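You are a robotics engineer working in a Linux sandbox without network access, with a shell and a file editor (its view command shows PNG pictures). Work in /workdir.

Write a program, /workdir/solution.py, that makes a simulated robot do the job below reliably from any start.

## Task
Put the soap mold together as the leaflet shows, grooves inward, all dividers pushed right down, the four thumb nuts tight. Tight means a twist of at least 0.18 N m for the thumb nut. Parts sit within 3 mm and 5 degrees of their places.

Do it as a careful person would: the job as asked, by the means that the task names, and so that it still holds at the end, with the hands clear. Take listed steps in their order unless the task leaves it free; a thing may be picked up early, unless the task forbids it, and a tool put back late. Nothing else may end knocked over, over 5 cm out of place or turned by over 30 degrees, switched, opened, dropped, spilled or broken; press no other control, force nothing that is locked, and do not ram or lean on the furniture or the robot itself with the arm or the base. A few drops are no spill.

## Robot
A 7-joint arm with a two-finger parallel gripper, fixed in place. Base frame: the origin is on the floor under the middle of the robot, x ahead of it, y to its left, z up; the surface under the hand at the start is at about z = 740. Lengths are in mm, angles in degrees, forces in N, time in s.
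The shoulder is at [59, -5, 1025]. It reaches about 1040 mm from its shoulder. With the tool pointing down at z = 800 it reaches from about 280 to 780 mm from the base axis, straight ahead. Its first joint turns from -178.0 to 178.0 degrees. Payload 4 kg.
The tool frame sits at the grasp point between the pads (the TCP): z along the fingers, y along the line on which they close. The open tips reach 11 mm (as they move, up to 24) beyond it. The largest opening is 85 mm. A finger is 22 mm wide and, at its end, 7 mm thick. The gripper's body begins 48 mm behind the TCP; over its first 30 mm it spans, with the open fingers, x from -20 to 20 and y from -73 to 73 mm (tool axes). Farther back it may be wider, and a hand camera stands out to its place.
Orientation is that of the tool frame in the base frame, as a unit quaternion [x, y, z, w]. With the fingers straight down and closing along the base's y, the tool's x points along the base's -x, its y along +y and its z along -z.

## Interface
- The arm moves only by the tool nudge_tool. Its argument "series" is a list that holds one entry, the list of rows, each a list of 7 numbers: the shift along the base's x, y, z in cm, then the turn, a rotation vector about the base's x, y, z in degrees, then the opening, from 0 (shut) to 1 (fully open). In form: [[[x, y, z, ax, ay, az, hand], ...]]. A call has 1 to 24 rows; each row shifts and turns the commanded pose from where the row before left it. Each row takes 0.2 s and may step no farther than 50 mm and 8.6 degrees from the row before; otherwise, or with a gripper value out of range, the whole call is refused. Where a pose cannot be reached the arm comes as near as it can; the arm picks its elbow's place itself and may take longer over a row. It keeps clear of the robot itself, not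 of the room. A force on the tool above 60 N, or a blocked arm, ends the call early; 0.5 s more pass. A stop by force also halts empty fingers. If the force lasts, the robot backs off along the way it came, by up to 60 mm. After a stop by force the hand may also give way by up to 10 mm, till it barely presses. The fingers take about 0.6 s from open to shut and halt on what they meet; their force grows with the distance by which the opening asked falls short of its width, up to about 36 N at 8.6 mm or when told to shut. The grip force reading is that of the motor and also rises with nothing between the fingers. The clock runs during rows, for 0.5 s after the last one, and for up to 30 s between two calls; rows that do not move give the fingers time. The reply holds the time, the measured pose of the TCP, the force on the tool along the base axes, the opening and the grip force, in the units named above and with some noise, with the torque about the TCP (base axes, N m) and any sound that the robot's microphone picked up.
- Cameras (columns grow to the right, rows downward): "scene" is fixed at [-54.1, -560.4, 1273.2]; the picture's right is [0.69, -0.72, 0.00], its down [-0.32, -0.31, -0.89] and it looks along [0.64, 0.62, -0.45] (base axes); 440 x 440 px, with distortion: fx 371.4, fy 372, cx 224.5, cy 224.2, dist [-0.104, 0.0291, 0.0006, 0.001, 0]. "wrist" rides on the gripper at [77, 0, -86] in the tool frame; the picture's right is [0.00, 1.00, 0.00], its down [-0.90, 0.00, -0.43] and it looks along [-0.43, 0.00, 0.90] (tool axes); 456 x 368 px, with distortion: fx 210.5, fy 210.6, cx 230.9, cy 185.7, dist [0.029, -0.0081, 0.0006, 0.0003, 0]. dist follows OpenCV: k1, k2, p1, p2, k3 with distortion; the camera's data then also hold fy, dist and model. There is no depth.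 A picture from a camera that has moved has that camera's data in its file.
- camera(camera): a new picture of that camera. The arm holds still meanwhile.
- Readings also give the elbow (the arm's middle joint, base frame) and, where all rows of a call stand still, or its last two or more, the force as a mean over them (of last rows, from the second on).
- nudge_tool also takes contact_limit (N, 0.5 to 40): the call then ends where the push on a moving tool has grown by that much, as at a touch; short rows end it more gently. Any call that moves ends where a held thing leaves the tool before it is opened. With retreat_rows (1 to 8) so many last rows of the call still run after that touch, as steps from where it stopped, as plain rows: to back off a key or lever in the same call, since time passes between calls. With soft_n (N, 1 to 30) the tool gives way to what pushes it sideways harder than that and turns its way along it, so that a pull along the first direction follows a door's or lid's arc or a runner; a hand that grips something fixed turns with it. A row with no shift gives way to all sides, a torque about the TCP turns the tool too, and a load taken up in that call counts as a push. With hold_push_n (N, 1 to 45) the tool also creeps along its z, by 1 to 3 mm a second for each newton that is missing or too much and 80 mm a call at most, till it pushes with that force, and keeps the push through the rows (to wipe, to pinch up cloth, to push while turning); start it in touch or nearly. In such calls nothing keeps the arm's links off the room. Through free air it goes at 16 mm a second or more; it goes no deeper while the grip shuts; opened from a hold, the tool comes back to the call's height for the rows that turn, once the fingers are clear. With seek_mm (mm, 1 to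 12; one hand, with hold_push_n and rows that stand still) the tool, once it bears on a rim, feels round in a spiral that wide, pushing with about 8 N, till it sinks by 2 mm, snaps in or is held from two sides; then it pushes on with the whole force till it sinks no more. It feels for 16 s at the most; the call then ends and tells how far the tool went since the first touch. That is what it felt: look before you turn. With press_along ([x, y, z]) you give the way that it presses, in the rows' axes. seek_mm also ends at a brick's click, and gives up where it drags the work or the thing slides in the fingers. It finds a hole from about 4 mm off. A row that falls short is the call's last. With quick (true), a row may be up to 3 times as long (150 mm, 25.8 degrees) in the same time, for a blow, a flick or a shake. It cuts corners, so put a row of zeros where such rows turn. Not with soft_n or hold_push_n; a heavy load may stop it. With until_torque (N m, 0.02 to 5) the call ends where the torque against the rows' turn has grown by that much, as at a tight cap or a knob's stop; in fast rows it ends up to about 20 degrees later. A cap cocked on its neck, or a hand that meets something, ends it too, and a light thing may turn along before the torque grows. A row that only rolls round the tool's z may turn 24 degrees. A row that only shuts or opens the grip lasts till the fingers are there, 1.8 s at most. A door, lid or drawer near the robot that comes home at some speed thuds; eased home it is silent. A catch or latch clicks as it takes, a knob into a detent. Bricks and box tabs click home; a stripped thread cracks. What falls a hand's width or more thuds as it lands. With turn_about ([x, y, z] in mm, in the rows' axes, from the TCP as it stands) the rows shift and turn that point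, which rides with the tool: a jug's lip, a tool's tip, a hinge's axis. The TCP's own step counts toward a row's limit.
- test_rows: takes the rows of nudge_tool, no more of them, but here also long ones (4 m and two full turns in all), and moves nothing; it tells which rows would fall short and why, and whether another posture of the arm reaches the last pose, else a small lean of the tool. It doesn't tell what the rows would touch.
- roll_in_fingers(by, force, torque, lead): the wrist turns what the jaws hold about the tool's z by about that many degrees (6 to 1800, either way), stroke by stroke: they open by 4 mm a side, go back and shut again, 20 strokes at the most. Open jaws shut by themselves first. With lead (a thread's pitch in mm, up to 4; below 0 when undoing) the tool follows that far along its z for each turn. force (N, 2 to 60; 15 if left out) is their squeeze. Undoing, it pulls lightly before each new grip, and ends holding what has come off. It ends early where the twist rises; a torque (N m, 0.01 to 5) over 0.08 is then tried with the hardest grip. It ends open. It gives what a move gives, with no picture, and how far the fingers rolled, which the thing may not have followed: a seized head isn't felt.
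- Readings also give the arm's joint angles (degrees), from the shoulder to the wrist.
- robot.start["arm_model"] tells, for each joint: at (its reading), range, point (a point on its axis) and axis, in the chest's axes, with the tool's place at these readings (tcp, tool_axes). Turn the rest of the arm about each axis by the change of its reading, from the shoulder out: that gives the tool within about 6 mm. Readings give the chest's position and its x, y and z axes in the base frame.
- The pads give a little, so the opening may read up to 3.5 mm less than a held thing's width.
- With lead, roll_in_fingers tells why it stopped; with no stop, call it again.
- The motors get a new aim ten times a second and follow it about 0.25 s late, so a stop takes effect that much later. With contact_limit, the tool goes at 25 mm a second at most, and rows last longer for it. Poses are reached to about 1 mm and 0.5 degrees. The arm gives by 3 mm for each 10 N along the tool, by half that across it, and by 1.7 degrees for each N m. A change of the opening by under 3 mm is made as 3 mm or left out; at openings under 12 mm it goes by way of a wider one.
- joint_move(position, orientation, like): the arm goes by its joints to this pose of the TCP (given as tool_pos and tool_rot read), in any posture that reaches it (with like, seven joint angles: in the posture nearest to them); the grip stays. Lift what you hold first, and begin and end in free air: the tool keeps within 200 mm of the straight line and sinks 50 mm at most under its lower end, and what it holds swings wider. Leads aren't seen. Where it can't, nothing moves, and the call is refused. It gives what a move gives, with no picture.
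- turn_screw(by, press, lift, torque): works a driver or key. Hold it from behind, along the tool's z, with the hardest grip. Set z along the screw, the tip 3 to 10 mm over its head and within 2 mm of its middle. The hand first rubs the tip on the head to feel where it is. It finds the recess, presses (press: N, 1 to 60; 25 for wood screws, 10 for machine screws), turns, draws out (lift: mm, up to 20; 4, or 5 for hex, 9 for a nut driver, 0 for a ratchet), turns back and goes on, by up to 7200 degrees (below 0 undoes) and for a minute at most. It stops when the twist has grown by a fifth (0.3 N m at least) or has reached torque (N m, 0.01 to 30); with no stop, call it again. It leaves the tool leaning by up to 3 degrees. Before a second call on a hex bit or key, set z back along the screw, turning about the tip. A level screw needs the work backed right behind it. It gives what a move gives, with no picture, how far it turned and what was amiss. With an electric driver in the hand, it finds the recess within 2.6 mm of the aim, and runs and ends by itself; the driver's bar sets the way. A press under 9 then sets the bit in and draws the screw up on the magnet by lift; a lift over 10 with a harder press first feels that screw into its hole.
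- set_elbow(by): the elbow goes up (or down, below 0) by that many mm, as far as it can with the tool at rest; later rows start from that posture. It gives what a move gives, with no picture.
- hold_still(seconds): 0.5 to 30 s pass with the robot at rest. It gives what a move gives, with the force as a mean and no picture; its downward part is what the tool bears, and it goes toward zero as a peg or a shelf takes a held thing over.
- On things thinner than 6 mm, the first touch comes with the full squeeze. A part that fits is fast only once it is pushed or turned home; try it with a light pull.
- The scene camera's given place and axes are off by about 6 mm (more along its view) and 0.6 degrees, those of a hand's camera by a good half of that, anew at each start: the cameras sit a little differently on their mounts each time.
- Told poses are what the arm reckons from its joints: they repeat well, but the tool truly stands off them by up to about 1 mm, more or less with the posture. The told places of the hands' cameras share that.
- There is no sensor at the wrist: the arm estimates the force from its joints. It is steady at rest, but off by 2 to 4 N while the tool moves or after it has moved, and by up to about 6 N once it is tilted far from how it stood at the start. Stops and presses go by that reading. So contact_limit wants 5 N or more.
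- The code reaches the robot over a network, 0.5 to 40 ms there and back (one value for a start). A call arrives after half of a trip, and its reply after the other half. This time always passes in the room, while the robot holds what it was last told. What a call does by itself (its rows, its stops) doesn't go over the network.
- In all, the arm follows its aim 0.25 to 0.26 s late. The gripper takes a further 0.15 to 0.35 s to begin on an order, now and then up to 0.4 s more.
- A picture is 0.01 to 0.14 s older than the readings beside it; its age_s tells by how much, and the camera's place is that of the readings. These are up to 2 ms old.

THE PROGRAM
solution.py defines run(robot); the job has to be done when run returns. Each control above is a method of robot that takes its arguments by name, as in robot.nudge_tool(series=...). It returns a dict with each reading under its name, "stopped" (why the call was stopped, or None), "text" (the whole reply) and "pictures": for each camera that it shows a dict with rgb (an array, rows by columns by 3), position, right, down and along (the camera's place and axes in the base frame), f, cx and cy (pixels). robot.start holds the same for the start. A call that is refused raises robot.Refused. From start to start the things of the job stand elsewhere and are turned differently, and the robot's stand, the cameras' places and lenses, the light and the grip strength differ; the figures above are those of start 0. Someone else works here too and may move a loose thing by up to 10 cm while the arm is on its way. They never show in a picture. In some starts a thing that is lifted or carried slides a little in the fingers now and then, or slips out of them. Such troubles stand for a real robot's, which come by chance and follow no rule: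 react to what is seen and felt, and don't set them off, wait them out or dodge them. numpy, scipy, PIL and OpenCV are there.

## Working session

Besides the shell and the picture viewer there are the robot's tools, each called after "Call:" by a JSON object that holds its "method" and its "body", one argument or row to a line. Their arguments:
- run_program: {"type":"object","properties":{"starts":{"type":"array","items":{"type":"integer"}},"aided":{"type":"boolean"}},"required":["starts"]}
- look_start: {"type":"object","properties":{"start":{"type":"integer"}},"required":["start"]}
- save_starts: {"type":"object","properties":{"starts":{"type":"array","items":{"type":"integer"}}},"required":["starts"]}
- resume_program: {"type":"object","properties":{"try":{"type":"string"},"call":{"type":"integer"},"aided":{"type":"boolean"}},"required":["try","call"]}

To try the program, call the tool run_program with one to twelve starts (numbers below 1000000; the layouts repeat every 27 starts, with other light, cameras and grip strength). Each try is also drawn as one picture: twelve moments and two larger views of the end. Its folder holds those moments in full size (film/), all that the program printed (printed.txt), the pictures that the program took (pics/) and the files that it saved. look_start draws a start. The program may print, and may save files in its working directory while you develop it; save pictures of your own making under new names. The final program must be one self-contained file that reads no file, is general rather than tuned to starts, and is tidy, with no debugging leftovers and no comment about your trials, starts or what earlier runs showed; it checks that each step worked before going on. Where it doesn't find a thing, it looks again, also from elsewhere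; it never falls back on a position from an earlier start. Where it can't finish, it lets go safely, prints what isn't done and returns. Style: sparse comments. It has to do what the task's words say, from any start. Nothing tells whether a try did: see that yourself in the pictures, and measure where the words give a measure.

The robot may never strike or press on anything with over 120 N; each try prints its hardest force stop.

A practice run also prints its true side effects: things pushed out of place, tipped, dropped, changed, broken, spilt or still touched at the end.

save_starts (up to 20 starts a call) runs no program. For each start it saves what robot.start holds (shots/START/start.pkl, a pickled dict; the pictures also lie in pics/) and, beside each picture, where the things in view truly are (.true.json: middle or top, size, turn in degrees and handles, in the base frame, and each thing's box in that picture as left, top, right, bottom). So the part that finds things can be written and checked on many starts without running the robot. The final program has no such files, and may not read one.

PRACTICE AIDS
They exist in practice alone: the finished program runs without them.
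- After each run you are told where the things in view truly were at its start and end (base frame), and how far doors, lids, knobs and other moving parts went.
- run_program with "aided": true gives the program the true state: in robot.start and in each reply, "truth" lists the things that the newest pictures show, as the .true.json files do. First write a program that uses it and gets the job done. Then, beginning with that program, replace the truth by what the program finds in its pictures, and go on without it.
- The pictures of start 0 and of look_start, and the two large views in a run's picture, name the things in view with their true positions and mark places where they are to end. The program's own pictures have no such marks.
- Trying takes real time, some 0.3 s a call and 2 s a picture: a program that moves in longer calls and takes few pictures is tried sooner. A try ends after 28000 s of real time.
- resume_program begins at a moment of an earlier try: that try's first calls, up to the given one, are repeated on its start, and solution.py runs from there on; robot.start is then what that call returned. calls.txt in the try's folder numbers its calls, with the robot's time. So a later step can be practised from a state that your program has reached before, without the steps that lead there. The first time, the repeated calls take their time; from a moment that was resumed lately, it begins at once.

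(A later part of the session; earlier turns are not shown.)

```bash
cd /workdir; ls; wc -l src/*.py dev/*.py
```

```text
__pycache__
dev
pics
runs
shots
solution.py
src
src_013
src_014
src_017
src_019
src_020
src_021
src_023
start0
v
    69 src/00_head.py
   147 src/10_shapes.py
   194 src/20_vision.py
   272 src/30_search.py
   150 src/40_arm.py
   127 src/45_grasp.py
   996 src/50_job.py
    10 dev/a4.py
    12 dev/crop.py
    65 dev/dbg.py
    13 dev/draw.py
    31 dev/drops.py
    13 dev/e1.py
    49 dev/e10.py
     9 dev/e11.py
    38 dev/e12.py
    27 dev/e13.py
    18 dev/e2.py
    27 dev/e3.py
    22 dev/e4.py
    97 dev/e5.py
    14 dev/e6.py
    58 dev/e7.py
    23 dev/e8.py
    23 dev/e9.py
    10 dev/env.py
    10 dev/f3.py
    19 dev/f4.py
    13 dev/g3.py
    13 dev/g4.py
    13 dev/g5.py
    17 dev/g6.py
    16 dev/g7.py
    19 dev/kin.py
    32 dev/lib0.py
    38 dev/lib1.py
    61 dev/m0.py
    11 dev/m1.py
    23 dev/m2.py
    60 dev/m3.py
    12 dev/mont.py
    17 dev/pk.py
    18 dev/plot.py
    19 dev/s1.py
    11 dev/st.py
     6 dev/sub.py
    18 dev/t1.py
    22 dev/t10.py
    12 dev/t11.py
    21 dev/t12.py
    20 dev/t13.py
    11 dev/t14.py
    23 dev/t15.py
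    17 dev/t16.py
    17 dev/t17.py
    11 dev/t18.py
    24 dev/t19.py
    50 dev/t2.py
    13 dev/t20.py
    15 dev/t21.py
    26 dev/t22.py
    15 dev/t23.py
    19 dev/t3.py
    27 dev/t4.py
    20 dev/t5.py
    25 dev/t6.py
    12 dev/t7.py
    22 dev/t8.py
    24 dev/t9.py
     9 dev/vw.py
  3415 total
```

```bash
cd /workdir; cat src/00_head.py src/10_shapes.py; cat dev/mk.sh dev/dbg.py
```

```text
"""Assembles the soap mold: sides, ends, long dividers, cross dividers, battens, thumb nuts.

Parts are found with the wrist camera by fitting their edge models. Lengths are in mm, angles in
degrees, poses are 4 x 4 matrices in the base frame.
"""
from collections import namedtuple
from itertools import islice, product

import cv2
import numpy as np
from scipy.ndimage import gaussian_filter1d
from scipy.spatial.transform import Rotation

X, Y, Z = np.eye(3)


def turn(vector):
    return Rotation.from_rotvec(np.asarray(vector, float), degrees=True).as_matrix()


def rotvec(R):
    return Rotation.from_matrix(R[:3, :3]).as_rotvec(degrees=True)


def pose(p=(0, 0, 0), R=np.eye(3)):
    T = np.eye(4)
    T[:3, :3], T[:3, 3] = R, p
    return T


def flat(x, y, z, yaw=0.0):
    return pose((x, y, z), turn(Z * yaw))


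def inv(T):
    return pose(-T[:3, :3].T @ T[:3, 3], T[:3, :3].T)


def apply(T, points):
    return np.asarray(points, float) @ T[:3, :3].T + T[:3, 3]


def shifted(T, by):
    return pose(T[:3, 3] + by, T[:3, :3])


def heading(v):
    return float(np.degrees(np.arctan2(v[1], v[0])))


def yaw_of(T):
    return heading(T[:3, 0])


def tilt_of(T):
    return float(np.degrees(np.arccos(np.clip(T[2, 2], -1, 1))))


def wrap(angle):
    return (angle + 180) % 360 - 180


def norm(v):
    return float(np.linalg.norm(v))


def unit(v):
    return v / np.maximum(np.linalg.norm(v, axis=-1, keepdims=True), 1e-9)


# ---------------------------------------------------------------- shapes
# A part's origin is the middle of its underside; x runs along it and its grooves face +y.

TABLE_Z, BOARD_Z = 740.0, 749.0
BASE_H, WALL_H, BATTEN_H, NUT_H, RAIL_H = 18.0, 45.0, 10.0, 15.0, 14.0
STUD_X, STUD_Y, STUD_TOP = 129.5, 92.0, 88.0
STUD_STEPS = np.array([STUD_TOP, 69.0])
END_X, LONG_Y, CROSS_X = 115.3, 28.0, 56.0
HOLE_R, NUT_R, COLLAR_R, COLLAR_H = 4.0, 13.7, 7.8, 4.2
LINER = (220.4, 164.4)
STUDS = [(sx * STUD_X, sy * STUD_Y) for sx in (-1, 1) for sy in (-1, 1)]


class Shape:
    """Points on a part's edges with their directions, and boxes that stand for its bulk."""

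    def __init__(self, name, length, width, height):
        self.name, self.length, self.width, self.height = name, length, width, height
        self.points, self.tangents = np.zeros((0, 3)), np.zeros((0, 3))
        self.boxes, self.barrels = np.zeros((0, 2, 3)), []

    def add(self, points, tangents):
        self.points = np.vstack([self.points, points])
        self.tangents = np.vstack([self.tangents, tangents])

    def line(self, a, b):
        a, b = np.array(a, float), np.array(b, float)
        size = norm(b - a)
        count = max(2, int(size / 2 if size < 12 else 3 + size / 5))
        margin = min(1.5, 0.35 * size) / size
        self.add(a + np.linspace(margin, 1 - margin, count)[:, None] * (b - a),
                 np.tile((b - a) / size, (count, 1)))

    def loop(self, corners, z):
        for a, b in zip(corners, corners[1:] + corners[:1]):
            self.line((*a, z), (*b, z))

    def circle(self, x, y, z, radius, count):
        a = np.arange(count) * 2 * np.pi / count
        self.add(np.c_[x + radius * np.cos(a), y + radius * np.sin(a), 0 * a + z],
                 np.c_[-np.sin(a), np.cos(a), 0 * a])

    def prism(self, corners, height):
        self.loop(corners, height)
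        self.loop(corners, 0.0)
        for c in corners:
            self.line((*c, 0), (*c, height))

    def box(self, x0, x1, y0, y1, z0, z1):
        self.boxes = np.r_[self.boxes, [[[x0, y0, z0], [x1, y1, z1]]]]


def rectangle(length, width):
    x, y = length / 2, width / 2
    return [(-x, -y), (x, -y), (x, y), (-x, y)]


def spans(length, gaps, gap):
    cuts = [-length / 2] + [g + s * gap / 2 for g in gaps for s in (-1, 1)] + [length / 2]
    return list(zip(cuts[::2], cuts[1::2]))


def grooved_board(name, length, width, at, groove, depth, holes=()):
    s, y = Shape(name, length, width, WALL_H), width / 2
    corners = rectangle(length, width)[:3]
    for g in (at, -at):
        corners += [(g + groove / 2, y), (g + groove / 2, y - depth),
                    (g - groove / 2, y - depth), (g - groove / 2, y)]
    s.prism(corners + [(-length / 2, y)], WALL_H)
    s.box(-length / 2, length / 2, -y, y - depth, 0, WALL_H)
    for a, b in spans(length, (-at, at), groove):
        s.box(a, b, -y, y, 0, WALL_H)
    for x in holes:
        s.circle(x, 0, WALL_H, HOLE_R, 16)
    return s


def divider(name, length, slots, upward, slot=4.6, width=4.0):
    s, y, half = Shape(name, length, width, WALL_H), width / 2, WALL_H / 2
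    cut, whole = (WALL_H, 0.0) if upward else (0.0, WALL_H)
    s.loop(rectangle(length, width), whole)
    s.box(-length / 2, length / 2, -y, y, min(whole, half), max(whole, half))
    for a, b in spans(length, slots, slot):
        corners = [(a, -y), (b, -y), (b, y), (a, y)]
        s.loop(corners, cut)
        s.box(a, b, -y, y, 0, WALL_H)
        for c in corners:
            s.line((*c, cut), (*c, whole if abs(c[0]) == length / 2 else half))
    return s


def slab(name, length, width, height):
    s = Shape(name, length, width, height)
    s.prism(rectangle(length, width), height)
    s.box(-length / 2, length / 2, -width / 2, width / 2, 0, height)
    return s


def batten_shape():
    s = slab('batten', 204.0, 34.0, BATTEN_H)
    for x in (-STUD_Y, STUD_Y):
        s.circle(x, 0, BATTEN_H, HOLE_R, 16)
    return s


def base_shape():
    s = slab('base', 300.0, 204.0, BASE_H)
    s.loop(rectangle(*LINER), BASE_H + 0.2)
    s.barrels = [(x, y, 3.0, STUD_TOP - 24, STUD_TOP - 3) for x, y in STUDS]
    return s


def nut_shape(hole=3.0):
    s = Shape('nut', 2 * NUT_R, 2 * NUT_R, NUT_H)
    for z, radius in ((0, hole), (0, COLLAR_R), (COLLAR_H, COLLAR_R), (COLLAR_H, NUT_R), (NUT_H, NUT_R), (NUT_H, hole)):
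        s.circle(0, 0, z, radius, 6 + int(2 * radius))
    s.barrels = [(0, 0, NUT_R, COLLAR_H + 1.5, NUT_H - 1.5)]
    for a in np.radians([15, 30, 45, 60, 75]):
        for radius, z0, z1 in ((COLLAR_R, 0, COLLAR_H + 0.2), (NUT_R, COLLAR_H, NUT_H)):
            s.box(-radius * np.cos(a), radius * np.cos(a), -radius * np.sin(a), radius * np.sin(a), z0, z1)
    return s


def blocks(name, boxes):
    s = Shape(name, 0, 0, 0)
    for x0, x1, y0, y1, z0, z1 in boxes:
        s.box(x0, x1, y0, y1, z0, z1)
        s.loop([(x0, y0), (x1, y0), (x1, y1), (x0, y1)], z1)
    return s


# in the frame of the board's top, whose y points away from the robot
BOARD = blocks('board', [(-440, 440, -170, 170, TABLE_Z - BOARD_Z, 0)])
RACKS = blocks('racks', [(x0, x1, s * y - 8, s * y + 8, 0, RAIL_H)
                         for x0, x1, y in ((180, 372, 68), (-375, -290, 60)) for s in (-1, 1)])
RACK_SLOTS = {'end': (-355, -310), 'long divider': (200, 238), 'cross divider': (276, 314, 352)}
TABLE_AREA = (-560, -222, 600, 195)
POSTS = blocks('studs', [(x - 3, x + 3, y - 3, y + 3, 0, STUD_TOP) for x, y in STUDS])
BASE = base_shape()
SIDE = grooved_board('side', 300.0, 20.0, END_X, 11.2, 5.0, (-STUD_X, STUD_X))
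END = grooved_board('end', 173.0, 10.0, LONG_Y, 5.0, 3.5)
LONG = divider('long divider', 226.0, (-CROSS_X, 0, CROSS_X), True)
CROSS = divider('cross divider', 162.0, (-LONG_Y, LONG_Y), False)
BATTEN = batten_shape()
NUT = nut_shape()

#!/bin/bash
cd /workdir; cat src/[0-8]*.py dev/dbg.py "$@" > solution.py; python3 -m py_compile solution.py

import pickle,time
cv2.setNumThreads(1)
np.set_printoptions(precision=2,suppress=True,linewidth=250)
KNOWN={'time_s','tool_pos','tool_rot','contact_force','mean force','ft_torque','grip_width','gripper_force','joint angles','elbow','chest position','chest axes','fingers rolled','strokes','stopped','sound','','taken','stops so far',"joints allow a turn about the tool's z of"}
SPY=[None];LOGF=[None]
class Spy:
    def __init__(s,robot): s.r=robot;s.start=robot.start;s.calls=0;s.t=robot.start['time_s'];s.truth=robot.start.get('truth');s.n=0;s.Refused=robot.Refused;SPY[0]=s
    def __getattr__(s,k):
        f=getattr(s.r,k)
        def g(**kw):
            r=f(**kw);s.calls+=1;s.t=r.get('time_s',s.t)
            if k=='camera': s.truth=r.get('truth')
            if r.get('sound'): log('   SOUND',r['sound'])
            if r.get('stopped') and 'contact_limit' not in kw: log('   STOP',r['stopped'])
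            for l in r.get('text','').split('\n'):
                if l.split(':')[0].strip() not in KNOWN and not l.startswith('stopped'): log('   TEXT',l)
            return r
        return g
def log(*a):
    if SPY[0] is None:
        if LOGF[0]: print(*a)
        return
    if LOGF[0] is None: LOGF[0]=open('log.txt','w')
    print('%4d'%SPY[0].t,*a,file=LOGF[0],flush=True)
def keep_view(v):
    s=SPY[0];s.n+=1
    pickle.dump(dict(jpg=cv2.imencode('.png',v.rgb.astype(np.uint8))[1],hand=v.hand,mount=v.mount.copy(),focal=v.focal,centre=v.centre,dist=v.dist,gripper=v.gripper.boxes,white=getattr(v,'soft').mean((0,1))/v.rgb.mean((0,1)),carried=[(p.shape.name,p.T) for p in v.carried],truth=s.truth,call=s.calls),open('v%03d.pkl'%s.n,'wb'))
    log('      view',s.n,'call',s.calls)
SH={'mold base':BASE,'grooved side':SIDE,'mold end':END,'long divider':LONG,'cross divider':CROSS,'clamp batten':BATTEN,'thumb nut':NUT}
def describe(p):
    R=turn(-Z*yaw_of(p.T))@p.T[:3,:3];s='%s %s yaw %.2f rp %s sup %.2f/%d'%(p.shape.name,np.round(p.T[:3,3],1),yaw_of(p.T),np.round(rotvec(R)[:2],1),p.support,p.seen)
    tr=[t for t in (SPY[0] and SPY[0].truth or []) if SH.get(t['name']) is p.shape or (t['name']=='mold base' and p.shape.name=='mold')]
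    if tr:
        c=apply(p.T,(0,0,44 if p.shape.name in('mold','base') else p.shape.height/2));t=min(tr,key=lambda t:norm(c-t['centre']))
        s+=' | true d %s yaw %d tilt %d'%(np.round(c-t['centre'],1),t['yaw'],t['tilt'])
    return s
def show(p,tag=''): print(tag,describe(p))
def rep(a,tag,goal=None):
    r=a.reading
    e='' if goal is None else 'err %s %s'%(a.T[:3,3]-goal[:3,3],rotvec(a.T[:3,:3]@goal[:3,:3].T))
    log(tag,a.T[:3,3],e,'F',r['contact_force'],r['ft_torque'],'w',r['grip_width'],r['gripper_force'],r['stopped'] or '')
def truth_parts(tr):
    out=[]
    for t in tr:
        if t['name'] in SH:
            s=SH[t['name']];c=t['centre']
            out.append(Part(s,flat(c[0],c[1],t['foot_top_z'][0] if t['tilt']==0 else c[2]-s.height/2,t['yaw']+(90 if s is BATTEN else 0))))
    return out
def truth_of(name,p):
    tr=[t for t in (SPY[0].truth or []) if t['name']==name]
    return min(tr,key=lambda t:norm(np.array(t['centre'])-p)) if tr else None
SHAPES={s.name:s for s in (BOARD,BASE,SIDE,END,LONG,CROSS,BATTEN,NUT)}
def keep_job(j,tag):
    P=lambda p:None if p is None else (p.shape.name,p.T,p.slack)
    pickle.dump(dict(homes={k.name:v for k,v in j.homes.items()},span=j.span,board=j.board,white=j.white,origin=j.origin,full_grip=j.full_grip,base=P(j.base),held=P(j.held),grip=j.grip,loose=[P(p) for p in j.loose],seats=[P(s.part) for s in j.seats],mount=j.arm.mount,aimed=j.arm.aimed,asked=j.arm.asked,call=SPY[0].calls),open('job_%s.pkl'%tag,'wb'))
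def load_job(j,d):
    def P(x):
        if x is None: return None
        p=Part(SHAPES[x[0]],np.array(x[1]));p.slack=x[2];return p
    j.board,j.base,j.held=d['board'],P(d['base']),P(d['held']);j.white,j.origin,j.full_grip=d['white'],d['origin'],d['full_grip'];j.grip=d['grip'];j.loose=[P(x) for x in d['loose']];j.surveys=1;j.span=d.get('span');j.homes={SHAPES[k]:v for k,v in d.get('homes',{}).items()}
    for s,x in zip(j.seats,d['seats']): s.part=P(x)
    j.arm.mount,j.arm.aimed,j.arm.asked=d['mount'],d['aimed'],d['asked'];SPY[0].calls=d['call']
TRUE_NAME={v:k for k,v in SH.items()}
VERBOSE=False
```

```bash
cd /workdir; cat src/20_vision.py src/30_search.py
```

```text
# ---------------------------------------------------------------- edge fitting

VIEW_ERROR = np.array([0.3, 0.3, 0.3, 0.05, 0.05, 0.05])
FIXED = np.zeros(6)


def tip_length(opening):
    """How far the fingertips reach beyond the TCP at this opening."""
    return float(np.interp(opening, [0, 20, 40, 60, 85], [24.3, 23.6, 21.8, 18.4, 11.0]))


def gripper_shape(opening):
    s, y, tip = Shape('gripper', 0, 0, 0), opening / 2, tip_length(opening)
    for side in (-1, 1):
        s.box(-13.5, 13.5, *sorted((side * (y - 1.5), side * (y + 11))), -50, tip + 2)
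        s.box(-13.5, 13.5, *sorted((side * (y - 1.5), side * (y + 19))), -50, tip - 12)
        s.box(-22, 22, *sorted((side * (y - 6), side * 85)), -100, tip - 36)
    s.box(-22, 22, -55, 55, -120, -46)
    return s


class Part:
    def __init__(self, shape, T):
        self.shape, self.T = shape, T
        self.support, self.seen, self.spread = 0.0, 0, np.full(6, np.inf)
        self.merit, self.slack = 0.0, FIXED


class View:
    """A wrist picture, taken with the hand at `hand` and the camera at `mount` on the hand."""

    def __init__(self, picture, hand, opening, mount):
        self.hand, self.mount, self.carried = hand, mount, []
        self.focal = np.array([picture['f'], picture.get('fy', picture['f'])])
        self.centre = np.array([picture['cx'], picture['cy']])
        self.dist = np.array(picture.get('dist', np.zeros(5)), float)
        self.rgb = np.asarray(picture['rgb'], np.float32)
        self.gripper = gripper_shape(opening)
        self.soft = cv2.GaussianBlur(self.rgb, (3, 3), 0.6)
        self.novel = np.ones(self.rgb.shape[:2], np.float32)

    @property
    def eye(self):
        return self.hand @ self.mount

    def project(self, points):
        """Pixels of these points, and which of them lie in the picture."""
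        c = apply(inv(self.eye), points)
        depth = np.maximum(c[..., 2], 1.0)
        x, y = np.clip(c[..., 0] / depth, -1.5, 1.5), np.clip(c[..., 1] / depth, -1.5, 1.5)
        k1, k2, p1, p2, k3 = self.dist
        r = x * x + y * y
        g = 1 + r * (k1 + r * (k2 + r * k3))
        uv = np.stack([x * g + 2 * p1 * x * y + p2 * (r + 2 * x * x),
                       y * g + p1 * (r + 2 * y * y) + 2 * p2 * x * y], -1) * self.focal + self.centre
        size = np.array(self.rgb.shape[1::-1])
        return uv, (c[..., 2] > 25) & (uv > 4).all(-1) & (uv < size - 5).all(-1)

    def hidden(self, points, parts):
        eye, out = self.eye[:3, 3], np.zeros(len(points), bool)
        for shape, T in [(p.shape, p.T) for p in parts + self.carried] + [(self.gripper, self.hand)] if len(points) else ():
            start, ends = (eye - T[:3, 3]) @ T[:3, :3], (points - T[:3, 3]) @ T[:3, :3]
            low, high = shape.boxes[:, 0] + 0.1, shape.boxes[:, 1] - 0.1
            if ((np.maximum(start, ends.max(0)) < low.min(0)) | (np.minimum(start, ends.min(0)) > high.max(0))).any():
                continue
            ray = (ends - start + 1e-9).T[:, None]
            a, b = (low - start).T[..., None] / ray, (high - start).T[..., None] / ray
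            enter, leave = np.minimum(a, b).max(0), np.maximum(a, b).min(0)
            out |= ((enter < leave) & (enter < 1) & (leave > 0)).any(0)
        return out

    def colours(self, points, parts):
        """The colours at those of the points that are in sight."""
        uv, seen = self.project(points)
        u, v = np.round(uv[seen & ~self.hidden(points, parts)]).astype(int).T
        return self.soft[v, u]

    def outline(self, part, scene):
        """The part's visible edge points: own coordinates, directions, pixels and pixel normals."""
        s, eye = part.shape, apply(inv(part.T), self.eye[:3, 3])
        points, tangents = [s.points], [s.tangents]
        for x, y, radius, z0, z1 in s.barrels:
            across = np.cross(unit(np.array([x - eye[0], y - eye[1], 0])), Z) * radius
            axis = np.linspace((x, y, z0), (x, y, z1), 6)
            points += [axis - across, axis + across]
            tangents += [np.tile(Z, (12, 1))]
        points, tangents = np.vstack(points), np.vstack(tangents)
        world = apply(part.T, points)
        uv, keep = self.project(world)
        keep[keep] = ~self.hidden(world[keep], [part] + [p for p in scene if p is not part])
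        points, tangents, uv = points[keep], tangents[keep], uv[keep]
        along = self.project(apply(part.T, points + 0.2 * tangents))[0] - uv
        keep = np.linalg.norm(along, axis=1) > 0.03
        return points[keep], tangents[keep], uv[keep], unit(along[keep])[:, ::-1] * [1, -1]

    def explain(self, scene):
        """Marks the pixels whose edges belong to these parts."""
        self.novel = np.ones_like(self.novel)
        for part in scene:
            for uv, normal in zip(*self.outline(part, scene)[2:]):
                ends = np.round(uv + np.outer((-2, 2), (normal[1], -normal[0]))).astype(np.int32)
                cv2.polylines(self.novel, [ends], False, 0, 5)

    def edges(self, uv, normal, reach):
        """Offset and relative strength of the colour edge nearest to each pixel along its normal."""
        steps = np.arange(-reach - 2, reach + 2.01, 0.5)
        along = normal[:, ::-1] * [-1, 1]
        profile = 0
        for side in (-1, 0, 1):
            at = (uv + side * along)[:, None] + normal[:, None] * steps[:, None]
            profile = profile + cv2.remap(self.rgb, at.astype(np.float32), None, cv2.INTER_CUBIC,
                                          borderMode=cv2.BORDER_REPLICATE) / 3
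        slope = 2 * np.linalg.norm(gaussian_filter1d(profile, 1.3, axis=1, order=1, mode='nearest'), axis=2)
        peak = (slope >= np.roll(slope, 1, 1)) & (slope > np.roll(slope, -1, 1)) & (np.abs(steps) <= reach)
        merit = np.minimum(slope, 30) * peak * np.exp(-(steps / reach) ** 2)
        i, k = np.clip(merit.argmax(1), 1, len(steps) - 2), np.arange(len(uv))
        a, b, c = slope[k, i - 1], slope[k, i], slope[k, i + 1]
        offset = steps[i] + 0.25 * np.clip((a - c) / np.minimum(a - 2 * b + c, -1e-6), -1, 1)
        return offset, b * peak[k, i] / (3 + 0.02 * profile[k, i].mean(1))


def crowded(uv, normal):
    """Edge points that lie too near to a parallel edge to be told from it."""
    d = uv[:, None] - uv[None]
    across = np.abs((d * normal[:, None]).sum(2))
    return ((across > 0.5) & (across < 2.8) & ((d ** 2).sum(2) < 36) & (np.abs(normal @ normal.T) > 0.98)).any(1)


def twist(x):
    return pose(x[:3], turn(x[3:]))


def untwist(T):
    return np.r_[T[:3, 3], rotvec(T)]


def lever(gradient, points):
    return np.c_[gradient, np.radians(np.cross(points, gradient))]


def fit(views, parts, slack, scene=(), reaches=(6, 4, 2.5, 2, 1.5, 1.5), view_error=VIEW_ERROR, mount_error=FIXED):
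    """Moves the parts (and the views, a little) until the model edges lie on the pictures' edges.

    slack holds the deviations to expect of a part along and about its own axes. With mount_error
    the camera's mount, which all views share, is corrected as well.
    """
    scene = list(parts) + [p for p in scene if p not in parts]
    n, m = len(parts), len(views)
    sigma = np.r_[np.broadcast_to(slack, (n, 6)).ravel(), np.tile(view_error, m), mount_error] + 1e-4
    first, told, mount = [p.T for p in parts], [v.hand for v in views], views[0].mount
    told_mount = mount.copy()
    for reach in reaches:
        found = []
        for j, view in enumerate(views):
            for i, part in enumerate(parts):
                points, tangents, uv, normal = view.outline(part, scene)
                if len(points):
                    offset, strength = view.edges(uv, normal, reach)
                    found.append((i, j, points, np.abs(tangents).argmax(1), normal, uv + normal * offset[:, None],
                                  np.where(crowded(uv, normal), 0.1, 1), strength))
        for _ in range(3):
            state = np.concatenate([untwist(inv(a) @ p.T) for a, p in zip(first, parts)]
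                                   + [untwist(inv(a) @ v.hand) for a, v in zip(told, views)]
                                   + [untwist(inv(told_mount) @ mount)])
            H, g = np.diag(sigma ** -2), state / sigma ** 2
            seen, good = np.zeros((n, 3)), np.zeros((n, 3))
            for i, j, points, axis, normal, edge, weight, strength in found:
                view, T = views[j], parts[i].T
                world = apply(T, points)
                miss = ((view.project(world)[0] - edge) * normal).sum(1)
                c = apply(inv(view.eye), world)
                slope = np.c_[normal, -(normal * c[:, :2]).sum(1) / c[:, 2]] * view.focal[0] / c[:, 2:]
                out = slope @ view.eye[:3, :3].T
                J = np.c_[lever(out @ T[:3, :3], points),
                          -lever(out @ view.hand[:3, :3], apply(inv(view.hand), world)), -lever(slope, c)]
                w = weight * np.clip(strength - 0.6, 0, 1.5) / (1 + (miss / max(0.3, reach / 4)) ** 2) ** 2 / 0.24
                at = np.r_[6 * i:6 * i + 6, 6 * (n + j):6 * (n + j) + 6, 6 * (n + m):6 * (n + m) + 6]
                H[np.ix_(at, at)] += J.T @ (J * w[:, None])
                g[at] += J.T @ (w * miss)
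                seen[i] += np.bincount(axis, weight, 3)
                good[i] += np.bincount(axis, weight * (np.abs(miss) < 0.75) * (strength > 0.8), 3)
            step = -np.linalg.solve(H, g).reshape(-1, 6)
            mount[:] = mount @ twist(step[-1])
            for part, x in zip(parts, step):
                part.T = part.T @ twist(x)
            for view, x in zip(views, step[n:]):
                view.hand = view.hand @ twist(x)
    spread = np.sqrt(np.diag(np.linalg.inv(H))).reshape(-1, 6)
    for i, part in enumerate(parts):
        share = np.sqrt(seen[i]) + 1e-6
        part.seen, part.spread = int(seen[i].sum()), spread[i]
        part.support = float((good[i] / share).sum() / share.sum())



# ---------------------------------------------------------------- searching

CELL = 2.0
WORK_AREA = (280.0, -600.0, 960.0, 800.0)
# log(green / red), log(blue / green), least and greatest brightness
COLOURS = {'base': (-0.02, -0.04, 150, 999), 'side': (-0.38, -0.47, 45, 170), 'end': (-0.38, -0.47, 45, 170),
           'long divider': (-0.01, -0.03, 110, 999), 'cross divider': (0.16, 0.07, 70, 999),
           'batten': (-0.28, -0.23, 25, 190), 'nut': (0.0, 0.0, 0, 100)}


def likeness(rgb, shape):
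    warm, yellow, darkest, lightest = COLOURS[shape.name]
    r, g, b = cv2.split(cv2.log(rgb + 4))
    light = rgb.mean(2)
    return (np.exp(-((g - r - warm) / 0.16) ** 2 - ((b - g - yellow) / 0.18) ** 2)
            * np.clip(np.minimum(light - darkest, lightest - light) / 20 + 1, 0, 1))


class Plan:
    """The views laid into one level plane: where they agree on edges and on a part's colour."""

    def __init__(self, views, shape, z, area):
        self.corner = np.array(area[:2])
        x, y = np.meshgrid(*[np.arange(a, b, 4 * CELL) + 2 * CELL for a, b in zip(area, area[2:])], indexing='ij')
        grid, size = np.stack([x, y, 0 * x + z], -1), (4 * x.shape[1], 4 * x.shape[0])
        total, count = np.zeros((3, *size[::-1]), np.float32), 1e-3
        for view in views:
            uv, seen = view.project(grid)
            seen[seen] = ~view.hidden(grid[seen], [])
            if not seen.any():
                continue
            seen = cv2.resize(seen.astype(np.float32), size) > 0.9
            rgb, novel = (cv2.remap(m, cv2.resize(uv.astype(np.float32), size), None, cv2.INTER_LINEAR)
                          for m in (view.soft, view.novel))
            gx, gy = (cv2.Sobel(cv2.log(rgb + 12), -1, *d, scale=1 / 8) for d in ((0, 1), (1, 0)))
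            xx, yy, xy = (cv2.GaussianBlur(cv2.transform(m, np.ones((1, 3))), (3, 3), 0)
                          for m in (gx * gx, gy * gy, gx * gy))
            scale = novel / (xx + yy + 0.004)
            total += np.array([(yy - xx) * scale, -2 * xy * scale, likeness(rgb, shape)]) * seen
            count = count + seen.astype(np.float32)
        self.margin = int((shape.length / 2 + 30) / CELL)
        self.cos, self.sin, self.colour = np.pad(total / count, [(0, 0)] + [(self.margin,) * 2] * 2, 'edge')
        self.size = total.shape[1:]

    def mean(self, layer, offsets):
        """For each cell, the mean of the layer at these offsets from it."""
        out = np.zeros(self.size, np.float32)
        for i, j in np.round(np.asarray(offsets) / CELL).astype(int) + self.margin:
            out += layer[i:i + self.size[0], j:j + self.size[1]]
        return out / len(offsets)

    def peaks(self, score, count, least, apart):
        for _ in range(count):
            cell = np.unravel_index(score.argmax(), score.shape)
            if score[cell] < least:
                return
            yield cell, self.corner + (np.array(cell) + 0.5) * CELL
            cv2.circle(score, (int(cell[1]), int(cell[0])), int(apart / CELL), 0, -1)

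    def rectangles(self, length, width, count):
        """Middles and headings of the best matches to a rectangle."""
        along, across = np.linspace(-0.5, 0.5, 10) * (length - 8), np.array([-0.3, 0.3]) * width
        flanks = [(u, s * width / 2) for u in along for s in (-1, 1)]
        tips = [(s * length / 2, v) for v in across for s in (-1, 1)]
        beyond = [(s * (length / 2 + 10), v) for v in across for s in (-1, 1)]
        face = [(u, across[i % 2] * (width > 8)) for i, u in enumerate(along)]
        best, yaws = np.zeros(self.size, np.float32), np.zeros(self.size, np.float32)
        for yaw in np.linspace(0, 180, int(length / 3), endpoint=False):
            R, a = turn(Z * yaw)[:2, :2].T, np.radians(2 * yaw)
            edge = self.cos * np.float32(np.cos(a)) + self.sin * np.float32(np.sin(a))
            score = (np.maximum(self.mean(edge, flanks @ R) - 0.15 * self.mean(edge, tips @ R), 0)
                     * (self.mean(self.colour, face @ R) - 0.15 * self.mean(self.colour, beyond @ R)))
            yaws[score > best] = yaw
            best = np.maximum(best, score)
        return [(*xy, yaws[cell]) for cell, xy in self.peaks(best, count, 0.12, 24)]

    def discs(self, radius, count):
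        ring = np.c_[np.cos(np.arange(12) * np.pi / 6), np.sin(np.arange(12) * np.pi / 6)]
        inside = self.mean(self.colour, np.r_[ring[::2] * 0.4 * radius, ring * 0.7 * radius])
        score = inside - 1.2 * self.mean(self.colour, ring * (radius + 12))
        return [(*xy, 0.0) for _, xy in self.peaks(score, count, 0.2, 1.7 * radius)]


HALF_TURN = flat(0, 0, 0, 180)
# rough height of the top of a loose part, and how loosely it may lie (mm and degrees)
RESTING = {SIDE: (792.0, (6, 6, 5, 2, 2, 3)), END: (793.0, (6, 6, 4, 1.5, 1.5, 3)),
           LONG: (794.0, (6, 3, 2, 1, 1, 3)), CROSS: (794.0, (6, 3, 2, 1, 1, 3)),
           BATTEN: (755.0, (8, 8, 6, 12, 4, 4)), NUT: (760.0, (5, 5, 6, 20, 20, 0))}


def around(point, reach):
    return (point[0] - reach, point[1] - reach, point[0] + reach, point[1] + reach)


def middle(part):
    return apply(part.T, (0, 0, part.shape.height / 2))


def gap(points, part):
    """Distances of these points from the part's bulk."""
    local, boxes = apply(inv(part.T), points)[..., None, :], part.shape.boxes
    return np.linalg.norm(np.maximum(np.maximum(boxes[:, 0] - local, local - boxes[:, 1]), 0), axis=-1).min(-1)


def core(part):
    """Points spread over the middle plane of a part."""
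    s = part.shape
    across = (Y if s.width > s.height else Z) * (max(s.width, s.height) / 2 - 8)
    line = np.linspace(-1, 1, 15)[:, None] * X * (s.length / 2 - 8) + Z * s.height / 2
    return apply(part.T, np.r_[line - across, line, line + across])


def overlap(a, b):
    return (gap(core(a) + 3 * Z, b) < 0.25 * min(a.shape.width, a.shape.height) + 1).sum() > 2


def credible(part, scene):
    """Whether enough of a fitted part is in sight, and it is not sunk into anything."""
    return (part.support > 0.4 and part.seen > 15 + 0.6 * part.shape.length
            and apply(part.T, part.shape.points)[:, 2].min() > TABLE_Z - 6 and not any(overlap(part, p) for p in scene))


def standing(part, views, scene):
    """How well the views bear out a part: by its edges, if they are not other parts' edges, and by its colour."""
    if not credible(part, scene):
        return 0.0
    pixels = [np.round(v.outline(part, scene)[2]).astype(int).T for v in views]
    novel = np.concatenate([v.novel[rows, columns] for v, (columns, rows) in zip(views, pixels)]).mean()
    colours = np.vstack([v.colours(core(part), scene) for v in views] + [np.zeros((1, 3), np.float32)])
    return (part.support * np.sqrt(min(1, part.seen / (1.5 * part.shape.length + 60))) * min(1, 0.35 + novel)
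            * min(1, 0.4 + likeness(colours[None], part.shape).mean()))


def fallen(part):
    return part.shape is not NUT and tilt_of(part.T) > 20


def about_middle(shape, vector):
    return pose(Z * shape.height / 2, turn(vector)) @ flat(0, 0, -shape.height / 2)


def ways_round(part):
    """The poses of a part that differ only in where its grooves or slots are."""
    turns = {SIDE: [Z], END: [Z], LONG: [X], CROSS: [X]}.get(part.shape, [])
    return [part.T] + [part.T @ about_middle(part.shape, 180 * axis) for axis in turns]


def nut_rests(nut, views, floor):
    """For each way in which a nut may lie about here, the pose that best fills the nut-coloured patches.

    Gives that pose, its slack and a merit.
    """
    centre, half, play = middle(nut), 24, 12
    cells = np.moveaxis(np.mgrid[-half - play:half + play + 1, -half - play:half + play + 1, 0:1][..., 0], 0, -1) + centre
    patches = []
    for view in views:
        uv, seen = view.project(cells)
        seen[seen] = ~view.hidden(cells[seen], [])
        if seen[half + play, half + play]:
            rgb = cv2.remap(view.soft, uv.astype(np.float32), None, cv2.INTER_LINEAR)
            patch = np.maximum(likeness(rgb, NUT), np.clip((45 - rgb.mean(2)) / 15, 0, 0.5)) - 0.5
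            patches.append((view.eye[:3, 3], (patch * seen).astype(np.float32)))
    ring = np.c_[np.cos(np.arange(16) * np.pi / 8), np.sin(np.arange(16) * np.pi / 8), np.zeros(16)]
    # blur takes about a millimetre off a patch
    drums = [np.r_[ring * (r - 1) + Z * (z + 1), ring * (r - 1) + Z * (NUT_H - 1)] for r, z in ((COLLAR_R, 0), (NUT_R, COLLAR_H))]

    def match(height, way, tilt):
        T, score = pose((*centre[:2], height), turn(Z * way) @ turn(Y * tilt)) @ flat(0, 0, -NUT_H / 2), np.zeros((1, 1))
        for eye, patch in patches:
            mask = np.zeros((2 * half + 1,) * 2, np.uint8)
            for rays in (apply(T, drum) - eye for drum in drums):
                shadow = (eye + rays * (centre[2] - eye[2]) / rays[:, 2:] - centre)[:, 1::-1] + half
                cv2.fillConvexPoly(mask, cv2.convexHull(np.int32(16 * shadow)), 1, shift=4)
            score = score + cv2.matchTemplate(patch, mask.astype(np.float32), cv2.TM_CCORR) / (len(patches) * np.pi * NUT_R ** 2)
        return score.max(), shifted(T, (*np.subtract(np.unravel_index(score.argmax(), score.shape), play), 0))

    levels = {floor(centre[:2] + 10 * r[:2]) for r in ring[::4]}
    ways = [([(z + NUT_H / 2, 0, tilt) for z in levels], (2, 2, 0.2, 0.3, 0.3, 0), 0.11) for tilt in (0, 180)]
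    ways += [([(z + NUT_R - 0.3, quarter + way, 90) for z in levels for way in range(-45, 45, 15)], (0.3, 2, 2, 8, 1, 0), 0.11)
             for quarter in range(0, 360, 90)]
    ways += [([(min(levels) + 9 + tilt / 15, way, abs(over - tilt)) for tilt in (20, 42) for way in range(0, 360, 45)],
              (3, 3, 3, 15, 15, 0), 0) for over in (0, 180)]
    rests = [(*max((match(*w) for w in poses), key=lambda m: m[0]), slack, bonus) for poses, slack, bonus in ways]
    best = max(r[0] for r in rests)
    return [(T, slack, bonus + 3 * (score - best)) for score, T, slack, bonus in rests]


def refine(part, views, scene, floor):
    """Fits a loose part, trying the ways round that a rough search can't tell apart."""
    shape, tries = part.shape, []
    slack = RESTING[shape][1] if tilt_of(part.T) < 3 or shape is BATTEN else (5, 5, 5, 6, 4, 4)
    starts = [(T, slack, -0.1 * (tilt_of(T) > 150)) for T in ways_round(part)]
    for T, slack, merit in nut_rests(part, views, floor) if shape is NUT else starts:
        tries.append(Part(shape, T))
        fit(views, tries[-1:], slack, scene, (4, 2.5, 1.5, 1.5), FIXED)
        tries[-1].slack, tries[-1].merit = slack, tries[-1].support + merit
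        log('      try', describe(tries[-1]), '%.2f' % merit) if VERBOSE else 0  #DBG
    return max(tries, key=lambda p: p.merit)


def find_fallen(shape, views, area, scene):
    """The likeliest part of this shape in the area, in whatever way it has come to lie; may be none."""
    plain, size = slab(shape.name, shape.length, shape.width, shape.height), (0, shape.width, shape.height)

    def fitted(model, T, slack, reaches):
        part = Part(model, T)
        fit(views, [part], slack, scene, reaches, FIXED)
        part.merit = standing(part, views, scene)
        return part

    tries = []
    for z in (755, 770, 790, 810, 830):
        plan = Plan(views, shape, z, area)
        for rolls in ((90, 50, -50), (0, 30, -30)):
            for x, y, yaw in plan.rectangles(shape.length, np.abs(turn(X * max(rolls[0], 20))[1]) @ size, 3):
                for roll, pitch in product(rolls, (0, -10, 10, -20, 20) if z > 760 else (0,)):
                    T = flat(x, y, z - 0.4 * np.abs(turn(X * roll)[2]) @ size - shape.height / 2, yaw)
                    T = T @ about_middle(shape, Y * pitch) @ about_middle(shape, X * roll)
                    tries.append(fitted(plain, T, (10, 10, 10, 20, 8, 8), (9, 6, 4, 2.5, 1.5)))
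    if not tries:
        return []
    best = Part(shape, max(tries, key=lambda p: p.merit).T)
    if tilt_of(best.T) > 90:
        best.T = best.T @ about_middle(shape, 180 * X)
    best = max((fitted(shape, T @ flat(x, 0, 0), (10, 5, 5, 6, 4, 4), (6, 4, 2.5, 1.5, 1.5))
                for T in ways_round(best) for x in (0, -14, 14, -28, 28)), key=lambda p: p.merit)
    log('    fallen', describe(best), '%.2f' % best.merit)  #DBG
    return [best] if best.merit > 0.45 else []


def find(shape, views, area, scene, floor, count, any_way=False):
    """The likeliest loose parts of this shape in the area, the best first. Nothing in scene is found."""
    z = RESTING[shape][0]
    for view in views if any_way else ():
        view.explain(scene)
    plan = Plan(views, shape, z, area)
    known = sum(p.shape is shape for p in scene)
    guesses = (plan.discs(NUT_R, count + known + 4) if shape is NUT
               else plan.rectangles(shape.length, shape.width, count + known + 3))
    guesses = [Part(shape, flat(x, y, z - shape.height, yaw)) for x, y, yaw in guesses]
    found = []

    def admit(part):
        rivals = [p for p in found if overlap(part, p) or overlap(p, part)]
        if all(part.merit > p.merit for p in rivals):
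            found[:] = [p for p in found if p not in rivals] + [part]

    for rank, part in enumerate(g for g in guesses if not any(overlap(g, p) for p in scene)):
        part = refine(part, views, scene + [p for p in found if not overlap(part, p)], floor)
        part.merit = part.support - 0.1 * rank if shape is NUT else standing(part, views, scene) - 0.02 * rank
        log('    cand', describe(part))  #DBG
        if credible(part, scene) and (shape is NUT or part.merit > 0.33):
            admit(part)
    sure = [p for p in found if p.support > 0.75]
    if any_way and shape is not NUT and len(sure) < count:
        for part in find_fallen(shape, views, area, scene + sure):
            admit(part)
    return sorted(found, key=lambda p: -p.merit)[:count]


def merged(parts):
    """One rigid part, in the frame of the first, for parts that stand square to it."""
    whole = Shape('mold', 300.0, 204.0, STUD_TOP)
    for part in parts:
        T, s = inv(parts[0].T) @ part.T, part.shape
        whole.add(apply(T, s.points), s.tangents @ T[:3, :3].T)
        whole.barrels += [(*apply(T, (x, y, 0))[:2], r, z0 + T[2, 3], z1 + T[2, 3]) for x, y, r, z0, z1 in s.barrels]
        boxes = np.sort(apply(T, s.boxes), axis=1)
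        whole.boxes = np.r_[whole.boxes, boxes + [[0.3], [-0.3]]]
    return Part(whole, parts[0].T)
```

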